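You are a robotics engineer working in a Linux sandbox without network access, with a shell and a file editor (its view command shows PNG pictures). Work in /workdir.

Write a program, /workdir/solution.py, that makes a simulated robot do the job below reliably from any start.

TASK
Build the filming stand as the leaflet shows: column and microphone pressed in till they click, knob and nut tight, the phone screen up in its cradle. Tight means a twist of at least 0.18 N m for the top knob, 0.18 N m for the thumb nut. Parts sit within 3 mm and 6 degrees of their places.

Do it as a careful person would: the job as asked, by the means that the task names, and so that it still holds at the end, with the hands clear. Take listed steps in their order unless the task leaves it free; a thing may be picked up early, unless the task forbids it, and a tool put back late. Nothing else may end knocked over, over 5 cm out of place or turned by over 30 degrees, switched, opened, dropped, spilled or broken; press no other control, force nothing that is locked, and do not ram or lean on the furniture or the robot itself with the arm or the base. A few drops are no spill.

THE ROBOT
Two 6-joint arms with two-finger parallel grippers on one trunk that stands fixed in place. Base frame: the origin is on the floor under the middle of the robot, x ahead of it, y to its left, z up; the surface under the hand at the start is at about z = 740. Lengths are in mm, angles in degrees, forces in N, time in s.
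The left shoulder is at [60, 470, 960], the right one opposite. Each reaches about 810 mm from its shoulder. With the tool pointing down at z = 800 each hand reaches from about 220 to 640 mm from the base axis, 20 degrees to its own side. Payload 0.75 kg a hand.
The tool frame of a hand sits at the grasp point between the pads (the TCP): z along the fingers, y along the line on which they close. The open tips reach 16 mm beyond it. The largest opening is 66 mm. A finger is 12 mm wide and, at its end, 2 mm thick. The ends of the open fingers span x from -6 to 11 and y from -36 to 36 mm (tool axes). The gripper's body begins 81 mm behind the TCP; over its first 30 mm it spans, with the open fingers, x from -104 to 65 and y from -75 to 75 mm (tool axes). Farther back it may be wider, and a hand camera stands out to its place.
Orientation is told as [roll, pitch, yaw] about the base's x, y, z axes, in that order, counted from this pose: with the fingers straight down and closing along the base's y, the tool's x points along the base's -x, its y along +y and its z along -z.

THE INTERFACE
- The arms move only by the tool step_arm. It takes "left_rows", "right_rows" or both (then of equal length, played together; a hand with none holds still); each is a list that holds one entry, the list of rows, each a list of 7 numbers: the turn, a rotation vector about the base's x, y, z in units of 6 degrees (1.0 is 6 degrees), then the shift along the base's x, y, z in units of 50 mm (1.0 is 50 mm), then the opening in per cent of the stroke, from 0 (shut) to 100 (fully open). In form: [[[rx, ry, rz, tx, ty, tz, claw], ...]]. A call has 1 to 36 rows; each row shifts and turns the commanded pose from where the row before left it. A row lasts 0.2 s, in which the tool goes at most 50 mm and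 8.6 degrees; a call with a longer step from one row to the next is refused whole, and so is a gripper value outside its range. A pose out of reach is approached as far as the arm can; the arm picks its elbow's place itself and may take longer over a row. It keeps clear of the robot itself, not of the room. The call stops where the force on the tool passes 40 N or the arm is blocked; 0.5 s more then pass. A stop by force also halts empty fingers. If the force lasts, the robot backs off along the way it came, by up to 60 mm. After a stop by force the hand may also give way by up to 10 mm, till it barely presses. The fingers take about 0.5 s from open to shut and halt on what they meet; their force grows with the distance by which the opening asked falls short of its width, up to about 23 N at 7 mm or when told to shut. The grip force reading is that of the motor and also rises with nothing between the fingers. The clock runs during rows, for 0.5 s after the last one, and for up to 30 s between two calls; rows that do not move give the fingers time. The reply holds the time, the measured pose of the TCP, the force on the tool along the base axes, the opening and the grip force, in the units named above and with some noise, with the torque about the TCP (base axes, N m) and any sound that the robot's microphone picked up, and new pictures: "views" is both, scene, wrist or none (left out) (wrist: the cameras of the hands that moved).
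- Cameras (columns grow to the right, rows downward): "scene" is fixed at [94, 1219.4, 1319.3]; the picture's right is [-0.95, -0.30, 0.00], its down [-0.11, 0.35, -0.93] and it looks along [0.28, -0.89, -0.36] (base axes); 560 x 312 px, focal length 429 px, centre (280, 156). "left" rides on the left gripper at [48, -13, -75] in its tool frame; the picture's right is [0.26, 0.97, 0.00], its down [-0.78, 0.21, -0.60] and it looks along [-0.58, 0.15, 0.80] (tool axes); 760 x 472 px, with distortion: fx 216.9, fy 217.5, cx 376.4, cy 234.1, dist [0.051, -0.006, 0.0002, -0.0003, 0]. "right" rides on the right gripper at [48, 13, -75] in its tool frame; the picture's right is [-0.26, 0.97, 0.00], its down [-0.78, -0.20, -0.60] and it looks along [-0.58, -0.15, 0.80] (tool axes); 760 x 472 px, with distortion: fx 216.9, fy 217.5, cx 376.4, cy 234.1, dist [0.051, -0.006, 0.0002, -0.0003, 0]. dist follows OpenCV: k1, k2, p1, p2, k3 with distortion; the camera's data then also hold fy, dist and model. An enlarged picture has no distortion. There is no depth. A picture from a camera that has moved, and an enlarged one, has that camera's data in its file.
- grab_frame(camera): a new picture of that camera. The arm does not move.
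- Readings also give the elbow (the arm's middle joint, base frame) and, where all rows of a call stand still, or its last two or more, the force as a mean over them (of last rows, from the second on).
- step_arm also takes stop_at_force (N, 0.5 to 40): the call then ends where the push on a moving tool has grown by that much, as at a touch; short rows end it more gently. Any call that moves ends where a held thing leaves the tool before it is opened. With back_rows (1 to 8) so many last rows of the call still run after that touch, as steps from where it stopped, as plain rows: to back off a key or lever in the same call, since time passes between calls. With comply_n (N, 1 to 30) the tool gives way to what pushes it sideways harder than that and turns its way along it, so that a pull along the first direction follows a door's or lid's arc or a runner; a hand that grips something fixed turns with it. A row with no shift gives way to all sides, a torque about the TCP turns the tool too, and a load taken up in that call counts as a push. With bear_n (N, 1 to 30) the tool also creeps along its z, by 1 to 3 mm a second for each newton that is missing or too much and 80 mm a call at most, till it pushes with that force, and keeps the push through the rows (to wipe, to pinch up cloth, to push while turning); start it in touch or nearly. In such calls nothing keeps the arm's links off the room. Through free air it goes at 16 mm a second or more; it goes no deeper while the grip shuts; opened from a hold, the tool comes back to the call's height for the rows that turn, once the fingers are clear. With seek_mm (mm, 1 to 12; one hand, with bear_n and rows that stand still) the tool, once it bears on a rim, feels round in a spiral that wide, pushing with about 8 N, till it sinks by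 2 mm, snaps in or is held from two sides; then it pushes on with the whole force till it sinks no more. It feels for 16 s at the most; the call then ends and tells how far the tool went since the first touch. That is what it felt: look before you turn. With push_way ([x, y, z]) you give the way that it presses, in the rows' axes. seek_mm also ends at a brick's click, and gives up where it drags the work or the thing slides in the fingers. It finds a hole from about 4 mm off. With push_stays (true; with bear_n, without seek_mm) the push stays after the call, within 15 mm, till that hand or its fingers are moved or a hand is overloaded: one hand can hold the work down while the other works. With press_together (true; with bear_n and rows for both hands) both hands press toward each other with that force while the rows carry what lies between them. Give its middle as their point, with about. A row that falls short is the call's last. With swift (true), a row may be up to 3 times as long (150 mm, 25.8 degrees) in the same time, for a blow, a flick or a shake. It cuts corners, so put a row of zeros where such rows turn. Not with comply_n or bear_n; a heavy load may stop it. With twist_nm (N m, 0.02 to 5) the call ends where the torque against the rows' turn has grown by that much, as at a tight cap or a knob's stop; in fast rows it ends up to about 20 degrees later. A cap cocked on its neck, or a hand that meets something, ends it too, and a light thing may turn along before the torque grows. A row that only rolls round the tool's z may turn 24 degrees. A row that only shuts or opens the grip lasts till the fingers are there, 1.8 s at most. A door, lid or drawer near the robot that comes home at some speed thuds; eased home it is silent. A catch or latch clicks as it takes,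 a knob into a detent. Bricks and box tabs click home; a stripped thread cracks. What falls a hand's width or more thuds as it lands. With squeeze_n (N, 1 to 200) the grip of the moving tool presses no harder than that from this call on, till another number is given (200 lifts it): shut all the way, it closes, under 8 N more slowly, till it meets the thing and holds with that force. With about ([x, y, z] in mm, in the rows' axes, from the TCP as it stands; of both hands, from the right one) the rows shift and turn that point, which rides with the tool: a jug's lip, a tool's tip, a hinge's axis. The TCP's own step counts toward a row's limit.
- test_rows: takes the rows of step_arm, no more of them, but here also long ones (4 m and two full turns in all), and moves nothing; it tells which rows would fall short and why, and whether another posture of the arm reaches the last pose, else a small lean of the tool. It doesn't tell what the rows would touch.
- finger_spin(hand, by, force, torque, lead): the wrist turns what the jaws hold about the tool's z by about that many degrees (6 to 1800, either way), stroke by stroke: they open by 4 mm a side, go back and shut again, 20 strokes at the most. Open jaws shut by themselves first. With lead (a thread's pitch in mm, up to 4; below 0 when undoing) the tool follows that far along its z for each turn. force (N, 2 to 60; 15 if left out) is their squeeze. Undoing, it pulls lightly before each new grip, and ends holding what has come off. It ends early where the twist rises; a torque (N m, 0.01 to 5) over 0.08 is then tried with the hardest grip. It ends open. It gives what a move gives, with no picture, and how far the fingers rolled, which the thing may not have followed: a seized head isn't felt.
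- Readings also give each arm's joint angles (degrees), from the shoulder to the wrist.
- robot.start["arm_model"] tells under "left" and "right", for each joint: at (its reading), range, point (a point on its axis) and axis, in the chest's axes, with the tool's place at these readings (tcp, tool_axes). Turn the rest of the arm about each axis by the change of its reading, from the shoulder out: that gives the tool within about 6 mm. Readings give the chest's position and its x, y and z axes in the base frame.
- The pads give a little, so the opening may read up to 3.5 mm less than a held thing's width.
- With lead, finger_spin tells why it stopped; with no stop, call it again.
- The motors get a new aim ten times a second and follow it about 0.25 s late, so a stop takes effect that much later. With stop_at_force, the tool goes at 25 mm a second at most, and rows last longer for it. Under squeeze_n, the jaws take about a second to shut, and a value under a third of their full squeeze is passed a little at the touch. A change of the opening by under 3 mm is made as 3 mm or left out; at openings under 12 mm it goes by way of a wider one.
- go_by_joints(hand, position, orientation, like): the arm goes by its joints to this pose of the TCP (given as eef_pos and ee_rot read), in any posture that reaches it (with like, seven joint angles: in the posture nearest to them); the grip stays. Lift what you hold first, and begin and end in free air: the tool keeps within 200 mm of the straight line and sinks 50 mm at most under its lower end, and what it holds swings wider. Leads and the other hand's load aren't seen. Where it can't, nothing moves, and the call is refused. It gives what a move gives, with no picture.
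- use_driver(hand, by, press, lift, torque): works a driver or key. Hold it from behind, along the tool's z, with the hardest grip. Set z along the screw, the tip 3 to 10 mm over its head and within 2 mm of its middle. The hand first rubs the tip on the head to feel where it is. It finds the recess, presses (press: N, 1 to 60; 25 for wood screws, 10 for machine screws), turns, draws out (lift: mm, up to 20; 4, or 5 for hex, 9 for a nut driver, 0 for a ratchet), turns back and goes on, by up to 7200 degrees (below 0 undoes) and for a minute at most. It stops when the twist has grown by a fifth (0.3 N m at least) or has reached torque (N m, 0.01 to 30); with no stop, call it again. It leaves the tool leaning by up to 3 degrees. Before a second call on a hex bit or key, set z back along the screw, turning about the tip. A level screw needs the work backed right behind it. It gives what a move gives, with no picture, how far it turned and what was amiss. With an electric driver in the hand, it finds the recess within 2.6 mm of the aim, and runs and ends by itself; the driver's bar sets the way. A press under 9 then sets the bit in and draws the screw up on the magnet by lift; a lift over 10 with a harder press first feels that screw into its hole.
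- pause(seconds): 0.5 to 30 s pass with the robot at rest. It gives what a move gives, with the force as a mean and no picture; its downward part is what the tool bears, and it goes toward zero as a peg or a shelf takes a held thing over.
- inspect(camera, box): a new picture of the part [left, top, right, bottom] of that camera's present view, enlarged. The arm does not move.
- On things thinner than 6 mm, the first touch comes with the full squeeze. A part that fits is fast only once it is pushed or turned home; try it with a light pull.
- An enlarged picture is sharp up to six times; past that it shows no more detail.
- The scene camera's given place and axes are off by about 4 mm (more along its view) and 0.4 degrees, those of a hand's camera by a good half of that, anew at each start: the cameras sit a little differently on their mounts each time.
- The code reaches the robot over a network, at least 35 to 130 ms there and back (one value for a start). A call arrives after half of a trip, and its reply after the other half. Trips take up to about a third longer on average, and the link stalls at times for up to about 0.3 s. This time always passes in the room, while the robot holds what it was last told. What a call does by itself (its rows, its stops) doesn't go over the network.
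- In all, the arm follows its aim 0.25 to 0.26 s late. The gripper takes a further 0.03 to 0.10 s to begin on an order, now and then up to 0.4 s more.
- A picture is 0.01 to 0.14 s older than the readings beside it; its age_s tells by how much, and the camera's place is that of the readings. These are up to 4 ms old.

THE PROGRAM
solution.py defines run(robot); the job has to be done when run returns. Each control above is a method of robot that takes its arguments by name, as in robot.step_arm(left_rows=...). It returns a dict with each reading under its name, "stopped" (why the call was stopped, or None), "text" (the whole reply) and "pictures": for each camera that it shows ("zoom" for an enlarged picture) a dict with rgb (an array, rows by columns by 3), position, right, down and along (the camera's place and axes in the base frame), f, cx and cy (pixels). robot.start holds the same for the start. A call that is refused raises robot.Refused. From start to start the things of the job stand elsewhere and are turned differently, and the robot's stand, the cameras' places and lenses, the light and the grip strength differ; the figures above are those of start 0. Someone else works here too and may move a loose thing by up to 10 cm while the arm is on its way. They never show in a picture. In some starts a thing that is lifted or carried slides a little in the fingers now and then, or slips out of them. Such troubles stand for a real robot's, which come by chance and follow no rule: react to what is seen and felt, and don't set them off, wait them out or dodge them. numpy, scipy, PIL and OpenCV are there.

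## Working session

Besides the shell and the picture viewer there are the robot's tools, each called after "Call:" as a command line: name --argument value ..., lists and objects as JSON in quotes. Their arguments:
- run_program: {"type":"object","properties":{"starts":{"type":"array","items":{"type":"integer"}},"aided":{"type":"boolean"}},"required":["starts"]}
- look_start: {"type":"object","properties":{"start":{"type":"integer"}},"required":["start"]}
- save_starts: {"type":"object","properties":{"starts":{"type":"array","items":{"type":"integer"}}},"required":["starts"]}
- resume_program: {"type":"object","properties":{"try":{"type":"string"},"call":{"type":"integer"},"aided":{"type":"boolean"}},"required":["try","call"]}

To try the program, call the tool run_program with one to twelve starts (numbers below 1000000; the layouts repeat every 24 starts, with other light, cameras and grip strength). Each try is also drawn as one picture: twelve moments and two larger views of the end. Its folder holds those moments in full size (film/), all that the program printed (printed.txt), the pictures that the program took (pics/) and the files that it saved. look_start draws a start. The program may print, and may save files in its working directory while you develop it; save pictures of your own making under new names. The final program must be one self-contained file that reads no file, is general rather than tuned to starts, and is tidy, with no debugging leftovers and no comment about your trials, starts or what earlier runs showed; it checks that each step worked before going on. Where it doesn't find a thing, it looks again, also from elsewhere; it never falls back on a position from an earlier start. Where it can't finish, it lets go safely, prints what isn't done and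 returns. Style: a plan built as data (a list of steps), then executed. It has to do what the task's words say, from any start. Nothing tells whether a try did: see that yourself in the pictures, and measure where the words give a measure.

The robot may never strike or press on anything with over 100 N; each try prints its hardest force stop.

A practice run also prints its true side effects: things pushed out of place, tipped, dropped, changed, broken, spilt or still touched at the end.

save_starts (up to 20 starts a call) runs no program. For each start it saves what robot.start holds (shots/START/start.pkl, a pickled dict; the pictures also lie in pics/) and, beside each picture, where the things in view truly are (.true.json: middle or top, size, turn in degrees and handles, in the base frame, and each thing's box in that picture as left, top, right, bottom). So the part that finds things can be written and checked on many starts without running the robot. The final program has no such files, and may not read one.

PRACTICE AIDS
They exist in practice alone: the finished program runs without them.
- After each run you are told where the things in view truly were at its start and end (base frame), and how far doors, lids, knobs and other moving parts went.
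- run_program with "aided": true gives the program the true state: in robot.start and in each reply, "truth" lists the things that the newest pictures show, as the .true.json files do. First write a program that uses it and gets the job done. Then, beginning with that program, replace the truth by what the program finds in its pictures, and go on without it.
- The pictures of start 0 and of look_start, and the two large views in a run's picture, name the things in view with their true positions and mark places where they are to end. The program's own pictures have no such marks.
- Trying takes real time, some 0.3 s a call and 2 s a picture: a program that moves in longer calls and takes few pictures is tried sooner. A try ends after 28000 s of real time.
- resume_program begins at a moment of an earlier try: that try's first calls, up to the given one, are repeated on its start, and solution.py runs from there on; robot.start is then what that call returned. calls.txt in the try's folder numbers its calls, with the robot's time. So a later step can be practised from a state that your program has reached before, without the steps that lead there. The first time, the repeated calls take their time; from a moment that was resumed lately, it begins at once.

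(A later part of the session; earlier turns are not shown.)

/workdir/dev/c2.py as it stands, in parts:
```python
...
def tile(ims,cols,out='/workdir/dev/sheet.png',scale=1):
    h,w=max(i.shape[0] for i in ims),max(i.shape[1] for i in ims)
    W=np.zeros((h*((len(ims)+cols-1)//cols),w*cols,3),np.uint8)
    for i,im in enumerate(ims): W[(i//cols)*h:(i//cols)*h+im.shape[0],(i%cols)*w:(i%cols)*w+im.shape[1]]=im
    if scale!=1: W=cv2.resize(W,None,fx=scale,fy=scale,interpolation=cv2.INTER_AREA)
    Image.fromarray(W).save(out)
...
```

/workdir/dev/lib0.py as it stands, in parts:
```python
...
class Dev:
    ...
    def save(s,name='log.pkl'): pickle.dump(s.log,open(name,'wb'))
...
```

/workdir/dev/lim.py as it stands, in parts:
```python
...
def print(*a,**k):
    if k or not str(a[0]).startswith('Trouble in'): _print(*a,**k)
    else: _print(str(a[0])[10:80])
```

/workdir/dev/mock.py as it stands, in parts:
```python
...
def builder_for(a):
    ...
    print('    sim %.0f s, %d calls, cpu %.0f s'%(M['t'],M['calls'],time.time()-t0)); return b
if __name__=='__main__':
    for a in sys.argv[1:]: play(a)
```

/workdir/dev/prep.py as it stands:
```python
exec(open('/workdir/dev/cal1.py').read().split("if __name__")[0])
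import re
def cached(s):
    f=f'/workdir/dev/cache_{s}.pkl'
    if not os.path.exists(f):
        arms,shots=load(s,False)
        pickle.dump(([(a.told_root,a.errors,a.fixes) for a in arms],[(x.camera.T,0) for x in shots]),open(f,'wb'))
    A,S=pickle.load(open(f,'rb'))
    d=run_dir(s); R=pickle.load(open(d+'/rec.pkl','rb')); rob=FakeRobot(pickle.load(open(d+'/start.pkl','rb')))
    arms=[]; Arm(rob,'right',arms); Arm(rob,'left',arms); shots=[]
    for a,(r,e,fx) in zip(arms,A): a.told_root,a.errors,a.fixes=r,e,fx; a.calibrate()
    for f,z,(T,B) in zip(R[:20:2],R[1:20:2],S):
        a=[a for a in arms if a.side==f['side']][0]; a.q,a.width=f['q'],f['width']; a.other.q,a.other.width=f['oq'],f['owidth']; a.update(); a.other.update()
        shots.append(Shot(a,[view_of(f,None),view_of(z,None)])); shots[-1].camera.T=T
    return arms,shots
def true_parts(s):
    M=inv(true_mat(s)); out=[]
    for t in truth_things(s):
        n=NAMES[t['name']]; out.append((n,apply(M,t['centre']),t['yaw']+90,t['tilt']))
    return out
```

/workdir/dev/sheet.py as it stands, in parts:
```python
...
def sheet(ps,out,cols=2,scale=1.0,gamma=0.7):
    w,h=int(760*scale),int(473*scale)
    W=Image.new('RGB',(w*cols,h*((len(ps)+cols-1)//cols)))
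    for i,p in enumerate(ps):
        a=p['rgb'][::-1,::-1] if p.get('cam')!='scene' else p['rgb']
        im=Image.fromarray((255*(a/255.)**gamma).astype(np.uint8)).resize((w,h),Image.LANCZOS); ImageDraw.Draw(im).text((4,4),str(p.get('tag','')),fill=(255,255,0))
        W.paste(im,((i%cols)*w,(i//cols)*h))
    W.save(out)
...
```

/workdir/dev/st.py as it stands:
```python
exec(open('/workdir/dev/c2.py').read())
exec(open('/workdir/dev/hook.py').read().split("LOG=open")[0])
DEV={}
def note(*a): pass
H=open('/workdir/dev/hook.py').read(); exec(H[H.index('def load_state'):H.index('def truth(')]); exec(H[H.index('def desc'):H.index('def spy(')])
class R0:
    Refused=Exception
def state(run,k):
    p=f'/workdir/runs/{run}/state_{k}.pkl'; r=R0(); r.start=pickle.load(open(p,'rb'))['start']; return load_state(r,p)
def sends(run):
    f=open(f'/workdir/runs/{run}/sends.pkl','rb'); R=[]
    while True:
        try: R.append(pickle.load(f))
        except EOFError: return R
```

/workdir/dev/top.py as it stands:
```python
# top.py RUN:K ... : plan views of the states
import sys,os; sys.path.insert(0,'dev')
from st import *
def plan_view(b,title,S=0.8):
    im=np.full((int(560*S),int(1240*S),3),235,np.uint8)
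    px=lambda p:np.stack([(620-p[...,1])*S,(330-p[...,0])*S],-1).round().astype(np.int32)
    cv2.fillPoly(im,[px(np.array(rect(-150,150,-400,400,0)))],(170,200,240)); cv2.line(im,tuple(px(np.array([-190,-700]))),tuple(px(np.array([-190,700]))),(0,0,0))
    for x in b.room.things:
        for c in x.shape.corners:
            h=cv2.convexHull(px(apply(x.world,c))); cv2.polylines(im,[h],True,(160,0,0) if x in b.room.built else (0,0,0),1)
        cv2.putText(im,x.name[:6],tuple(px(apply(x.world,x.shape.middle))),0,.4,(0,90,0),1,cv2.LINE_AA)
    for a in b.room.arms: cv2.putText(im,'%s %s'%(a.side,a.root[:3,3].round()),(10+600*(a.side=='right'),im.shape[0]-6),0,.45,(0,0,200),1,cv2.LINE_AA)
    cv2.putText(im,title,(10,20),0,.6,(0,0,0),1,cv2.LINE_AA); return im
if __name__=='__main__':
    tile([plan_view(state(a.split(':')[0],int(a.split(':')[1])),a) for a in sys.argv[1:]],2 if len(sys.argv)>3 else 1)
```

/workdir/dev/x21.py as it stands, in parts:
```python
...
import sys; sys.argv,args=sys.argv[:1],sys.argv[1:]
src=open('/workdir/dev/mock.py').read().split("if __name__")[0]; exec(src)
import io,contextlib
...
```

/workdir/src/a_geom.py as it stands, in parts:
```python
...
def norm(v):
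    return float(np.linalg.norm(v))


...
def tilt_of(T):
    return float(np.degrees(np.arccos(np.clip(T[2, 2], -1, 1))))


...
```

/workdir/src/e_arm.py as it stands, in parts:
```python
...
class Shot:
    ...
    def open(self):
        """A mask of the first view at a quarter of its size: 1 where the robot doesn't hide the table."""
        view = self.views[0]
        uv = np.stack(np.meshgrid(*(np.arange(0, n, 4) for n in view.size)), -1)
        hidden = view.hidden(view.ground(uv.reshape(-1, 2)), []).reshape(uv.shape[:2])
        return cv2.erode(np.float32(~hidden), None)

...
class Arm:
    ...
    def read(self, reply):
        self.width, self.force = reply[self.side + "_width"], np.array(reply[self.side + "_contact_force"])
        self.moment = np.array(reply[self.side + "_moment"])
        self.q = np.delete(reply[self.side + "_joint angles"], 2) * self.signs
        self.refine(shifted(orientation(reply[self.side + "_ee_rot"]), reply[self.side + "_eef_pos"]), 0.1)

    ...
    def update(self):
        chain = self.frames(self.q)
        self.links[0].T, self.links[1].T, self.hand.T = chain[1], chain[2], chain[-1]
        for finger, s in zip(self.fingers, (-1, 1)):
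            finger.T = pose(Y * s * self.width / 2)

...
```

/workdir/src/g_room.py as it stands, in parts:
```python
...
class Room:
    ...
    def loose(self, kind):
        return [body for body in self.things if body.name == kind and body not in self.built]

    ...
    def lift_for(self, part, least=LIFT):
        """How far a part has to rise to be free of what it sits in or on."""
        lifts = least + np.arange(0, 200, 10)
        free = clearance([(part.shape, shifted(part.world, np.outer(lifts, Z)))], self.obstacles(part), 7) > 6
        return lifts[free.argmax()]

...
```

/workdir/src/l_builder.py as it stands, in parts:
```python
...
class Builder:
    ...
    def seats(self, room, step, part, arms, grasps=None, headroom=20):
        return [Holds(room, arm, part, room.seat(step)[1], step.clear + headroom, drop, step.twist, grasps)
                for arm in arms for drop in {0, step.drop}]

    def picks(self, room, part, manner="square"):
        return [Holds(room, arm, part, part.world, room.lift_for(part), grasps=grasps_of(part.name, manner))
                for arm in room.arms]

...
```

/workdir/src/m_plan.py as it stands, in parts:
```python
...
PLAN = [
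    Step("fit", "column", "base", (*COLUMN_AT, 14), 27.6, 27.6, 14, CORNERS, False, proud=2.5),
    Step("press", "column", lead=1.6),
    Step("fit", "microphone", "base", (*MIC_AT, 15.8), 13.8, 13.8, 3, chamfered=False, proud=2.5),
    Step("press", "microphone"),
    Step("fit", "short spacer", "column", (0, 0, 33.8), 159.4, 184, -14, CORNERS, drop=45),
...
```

```bash
cd /workdir && cat > dev/why.py <<'P'
# why.py CASE... : plays the mock till a step can't be planned, then tells why and draws the room
import sys,os
A=sys.argv[1:]; __name__='x'
exec(open('/workdir/dev/mock.py').read())
T_=open('/workdir/dev/top.py').read(); exec(T_[T_.index('def plan_view'):T_.index('if __name__')])
np.set_printoptions(precision=1,suppress=True,linewidth=200)
ims=[]
for a in A:
    b,k=builder_for(a); M.update(b=b,t=0,calls=0); print('==',a); room=b.room
    try:
        for step in PLAN[k:]: getattr(b,step.action)(step)
        print('   fine'); continue
    except Trouble as e: print('   ',e)
    part=room.loose(step.part)[0]; print('   ',part.place,'tilt %.0f'%tilt_of(part.world),'lift',room.lift_for(part))
    def report(tag):
        P=b.picks(room,part); print('   ',tag,[(p.arm.side[0],int(np.isfinite(p.bounds).any(1).sum()),int(np.isfinite(p.costs).sum()),np.sort(p.costs)[:2]) for p in P])
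    report('all')
    for x in list(room.things):
        if x is not part and (norm(x.place-part.place)<170 or x.name=='leaflet'):
            i=room.things.index(x); room.things.pop(i); report('without '+x.name); room.things.insert(i,x)
    S=b.seats(room,step,part,room.arms,None,10); print('    seats',[(p.arm.side[0],int(np.isfinite(p.costs).sum()),np.sort(p.costs)[:2]) for p in S])
    ims.append(plan_view(b,a+' '+step.part,0.6))
if ims: tile(ims,2)
P
(OMP_NUM_THREADS=1 python3 dev/why.py 036_start324:2 032_start12@-453,-55 031_start4@-453,145 032_start17@-503,-55  031_start8@-503,145 031_start1@-453,-5 031_start9@-453,145 031_start9@-453,-5 032_start17@-453,145) 2>&1 | cut -c1-200
```

```text
== 036_start324:2
    no hand can bring the microphone to its place
    [ 191.6 -255.9   -0.4] tilt 85 lift 40.0
    all [('r', 57, 0, array([inf, inf])), ('l', 0, 0, array([inf, inf]))]
    without leaflet [('r', 57, 36, array([0.8, 0.9])), ('l', 0, 0, array([inf, inf]))]
    without column rest [('r', 57, 0, array([inf, inf])), ('l', 0, 0, array([inf, inf]))]
    without lamp [('r', 57, 0, array([inf, inf])), ('l', 0, 0, array([inf, inf]))]
    without lamp [('r', 57, 0, array([inf, inf])), ('l', 0, 0, array([inf, inf]))]
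    seats [('r', 37, array([0., 0.])), ('l', 21, array([0., 0.]))]
== 032_start12@-453,-55
    no hand can bring the microphone to its place
    [ 191.5 -255.8   -0.6] tilt 83 lift 40.0
    all [('r', 15, 0, array([inf, inf])), ('l', 0, 0, array([inf, inf]))]
    without leaflet [('r', 15, 0, array([inf, inf])), ('l', 0, 0, array([inf, inf]))]
    without column rest [('r', 15, 0, array([inf, inf])), ('l', 0, 0, array([inf, inf]))]
    without lamp [('r', 15, 0, array([inf, inf])), ('l', 0, 0, array([inf, inf]))]
    without lamp [('r', 15, 0, array([inf, inf])), ('l', 0, 0, array([inf, inf]))]
    seats [('r', 27, array([0., 0.])), ('l', 19, array([0., 0.]))]
== 031_start4@-453,145
    no hand can bring the yoke to its place
    [ 95.9 364.    0.3] tilt 0 lift 40.0
    all [('r', 0, 0, array([inf, inf])), ('l', 1, 0, array([inf, inf]))]
    without leaflet [('r', 0, 0, array([inf, inf])), ('l', 1, 0, array([inf, inf]))]
    without boom [('r', 0, 0, array([inf, inf])), ('l', 1, 0, array([inf, inf]))]
    without long spacer [('r', 0, 0, array([inf, inf])), ('l', 1, 0, array([inf, inf]))]
    seats [('r', 55, array([1.3, 3.5])), ('l', 0, array([inf, inf]))]
== 032_start17@-503,-55
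    column [ 100. -165.    5.] r50^ az0 c4 | r42u az40 c8 [  0.   0. 112.] via [11. 95. 27.] 2s
    no hand can bring the microphone to its place
    [ 110.3 -239.9   10. ] tilt 95 lift 40.0
    all [('r', 14, 0, array([inf, inf])), ('l', 0, 0, array([inf, inf]))]
    without leaflet [('r', 14, 0, array([inf, inf])), ('l', 0, 0, array([inf, inf]))]
    without column rest [('r', 14, 0, array([inf, inf])), ('l', 0, 0, array([inf, inf]))]
    without lamp [('r', 14, 0, array([inf, inf])), ('l', 0, 0, array([inf, inf]))]
    without weight [('r', 14, 0, array([inf, inf])), ('l', 0, 0, array([inf, inf]))]
    without weight [('r', 14, 0, array([inf, inf])), ('l', 0, 0, array([inf, inf]))]
    without washer [('r', 14, 0, array([inf, inf])), ('l', 0, 0, array([inf, inf]))]
    without nut [('r', 14, 0, array([inf, inf])), ('l', 0, 0, array([inf, inf]))]
    seats [('r', 21, array([2.6, 2.7])), ('l', 17, array([7.2, 7.5]))]
== 031_start8@-503,145
    yoke [112. 262.   0.] l35^ az0 c7 | l35^ az-15 c31 [-25.  96.   9.] via [-45.  18.  12.] 1s
    no hand can bring the long spacer to its place
    [145.5 114.9  -0.2] tilt 0 lift 40.0
    all [('r', 0, 0, array([inf, inf])), ('l', 0, 0, array([inf, inf]))]
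    without leaflet [('r', 0, 0, array([inf, inf])), ('l', 0, 0, array([inf, inf]))]
    without column [('r', 0, 0, array([inf, inf])), ('l', 0, 0, array([inf, inf]))]
    without short spacer [('r', 0, 0, array([inf, inf])), ('l', 0, 0, array([inf, inf]))]
    seats [('r', 59, array([3.1, 3.6])), ('r', 72, array([20., 20.])), ('l', 0, array([inf, inf])), ('l', 0, array([inf, inf]))]
== 031_start1@-453,-5
    no hand can bring the long spacer to its place
    [126.4  46.8   0.1] tilt 1 lift 40.0
    all [('r', 0, 0, array([inf, inf])), ('l', 0, 0, array([inf, inf]))]
    without leaflet [('r', 0, 0, array([inf, inf])), ('l', 0, 0, array([inf, inf]))]
    without base [('r', 0, 0, array([inf, inf])), ('l', 0, 0, array([inf, inf]))]
    without yoke [('r', 0, 0, array([inf, inf])), ('l', 0, 0, array([inf, inf]))]
    without column [('r', 0, 0, array([inf, inf])), ('l', 0, 0, array([inf, inf]))]
    without short spacer [('r', 0, 0, array([inf, inf])), ('l', 0, 0, array([inf, inf]))]
    without microphone [('r', 0, 0, array([inf, inf])), ('l', 0, 0, array([inf, inf]))]
    seats [('r', 40, array([4., 4.])), ('r', 46, array([20., 20.])), ('l', 37, array([4., 4.])), ('l', 44, array([20., 20.]))]
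== 031_start9@-453,145
    ASIDE long spacer 4.0 inf [-120.  120.    0.]
    column [ 106. -285.   19.] r37u az78 c15 | r38u az-120 c0 [ 0.  0. 78.] via [  -6. -426.   10.] 2s
    short spacer [-21. 290.   0.] l50u az3 c4 | l50u az-90 c4 [ 0.  0. 30.] via [-30. 160.   0.] 2s
    yoke [134. 352.   0.] l35u az15 c8 | l35u az-120 c15 [-0.  0.  9.] via [ -5. 266.   0.] 2s
    no hand can bring the boom to its place
    [138.3 109.2   0.1] tilt 1 lift 40.0
    all [('r', 0, 0, array([inf, inf])), ('l', 0, 0, array([inf, inf]))]
    without leaflet [('r', 0, 0, array([inf, inf])), ('l', 0, 0, array([inf, inf]))]
    without column [('r', 0, 0, array([inf, inf])), ('l', 0, 0, array([inf, inf]))]
    without short spacer [('r', 0, 0, array([inf, inf])), ('l', 0, 0, array([inf, inf]))]
    seats [('r', 82, array([2.9, 3.1])), ('l', 0, array([inf, inf]))]
== 031_start9@-453,-5
    ASIDE long spacer 24.8 inf [-120.  120.    0.]
    column [ 106. -285.   19.] r37u az78 c31 | r38u az-120 c0 [ 0.  0. 60.] via [  -6. -426.   10.] 2s
    no hand can bring the boom to its place
    [138.3 109.2   0.1] tilt 1 lift 40.0
    all [('r', 0, 0, array([inf, inf])), ('l', 0, 0, array([inf, inf]))]
    without leaflet [('r', 0, 0, array([inf, inf])), ('l', 0, 0, array([inf, inf]))]
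    without column [('r', 0, 0, array([inf, inf])), ('l', 0, 0, array([inf, inf]))]
    without short spacer [('r', 0, 0, array([inf, inf])), ('l', 0, 0, array([inf, inf]))]
    seats [('r', 39, array([3.3, 5.8])), ('l', 40, array([3.3, 5.3]))]
== 032_start17@-453,145
    microphone [ 110. -240.   10.] r21u az14 c0 | r33u az-83 c18 [ 0.  0. 56.] via [ 126. -484.   -1.] 2s
    no hand can bring the short spacer to its place
    [172.7 148.9   9.2] tilt 90 lift 40.0
    all [('r', 0, 0, array([inf, inf])), ('l', 0, 0, array([inf, inf]))]
    without leaflet [('r', 0, 0, array([inf, inf])), ('l', 0, 0, array([inf, inf]))]
    seats [('r', 21, array([4., 4.])), ('r', 42, array([20., 20.])), ('l', 0, array([inf, inf])), ('l', 0, array([inf, inf]))]
```

View /workdir/dev/sheet.png

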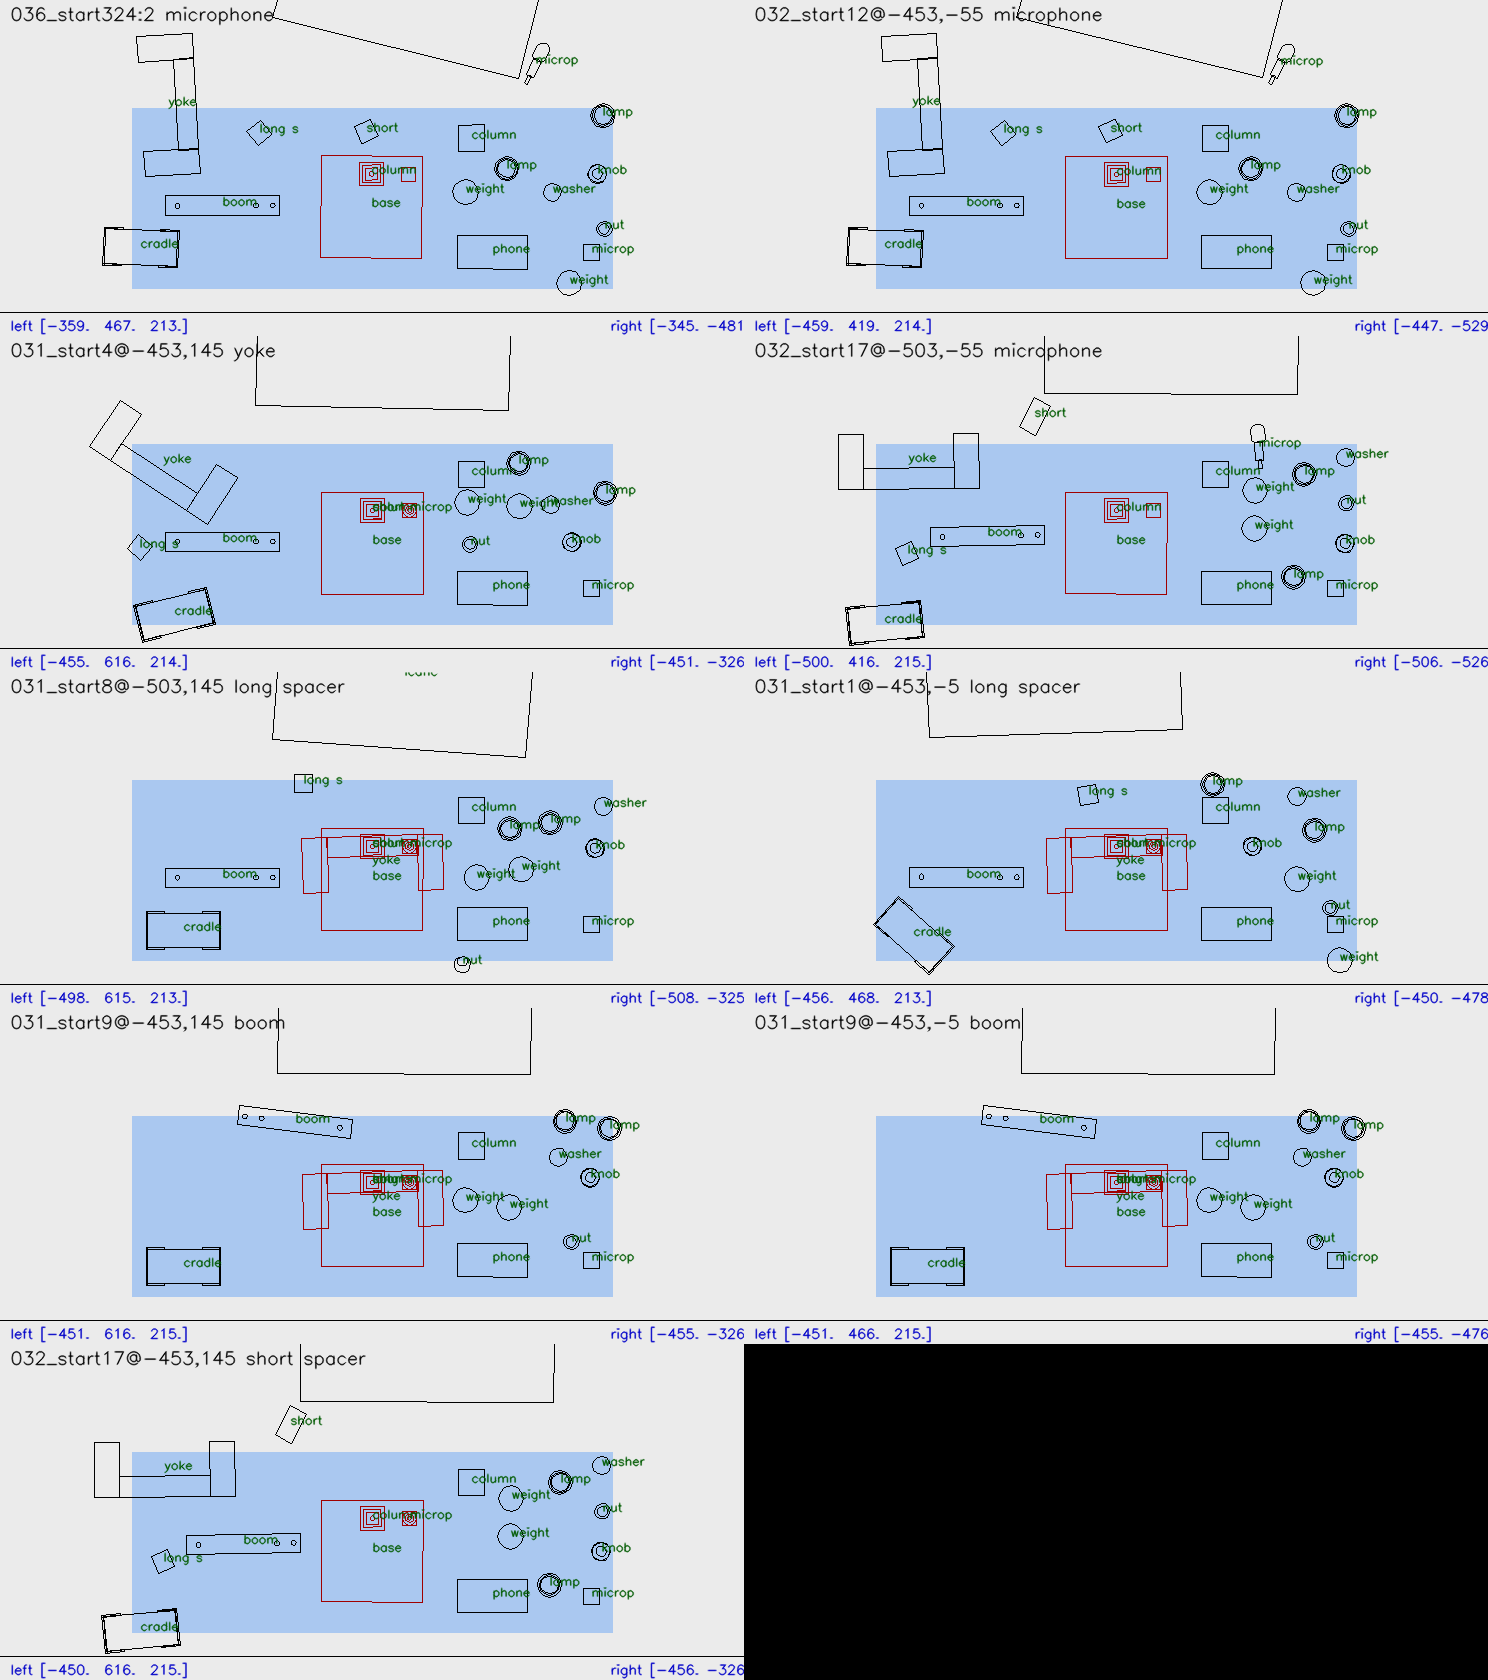

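```bash
cd /workdir && ls runs/036_start324/pics | head -30 | tr '\n' ' '; ls runs/036_start324/film | tr '\n' ' '; python3 - <<'P'
from PIL import Image
import glob
fs=sorted(glob.glob('runs/036_start324/pics/*.png'))
print(len(fs))
ims=[Image.open(f).resize((760,472)) for f in fs[3:13]]
S=Image.new('RGB',(1520,472*3))
for i,k in enumerate((0,1,2,3,4,5)): S.paste(ims[k],(760*(i%2),472*(i//2)))
S.save('dev/sheet.png')
P
```

```text
000_left.json 000_left.png 000_right.json 000_right.png 000_scene.json 000_scene.png 003_right.json 003_right.png 004_zoom.json 004_zoom.png 007_right.json 007_right.png 008_zoom.json 008_zoom.png 010_right.json 010_right.png 011_zoom.json 011_zoom.png 014_right.json 014_right.png 015_zoom.json 015_zoom.png 018_right.json 018_right.png 019_zoom.json 019_zoom.png 024_left.json 024_left.png 025_zoom.json 025_zoom.png 00_0s.png 01_24s.png 02_52s.png 03_96s.png 04_126s.png 05_153s.png 06_190s.png 07_225s.png 08_313s.png 09_382s.png 10_508s.png 11_596s.png 135
```

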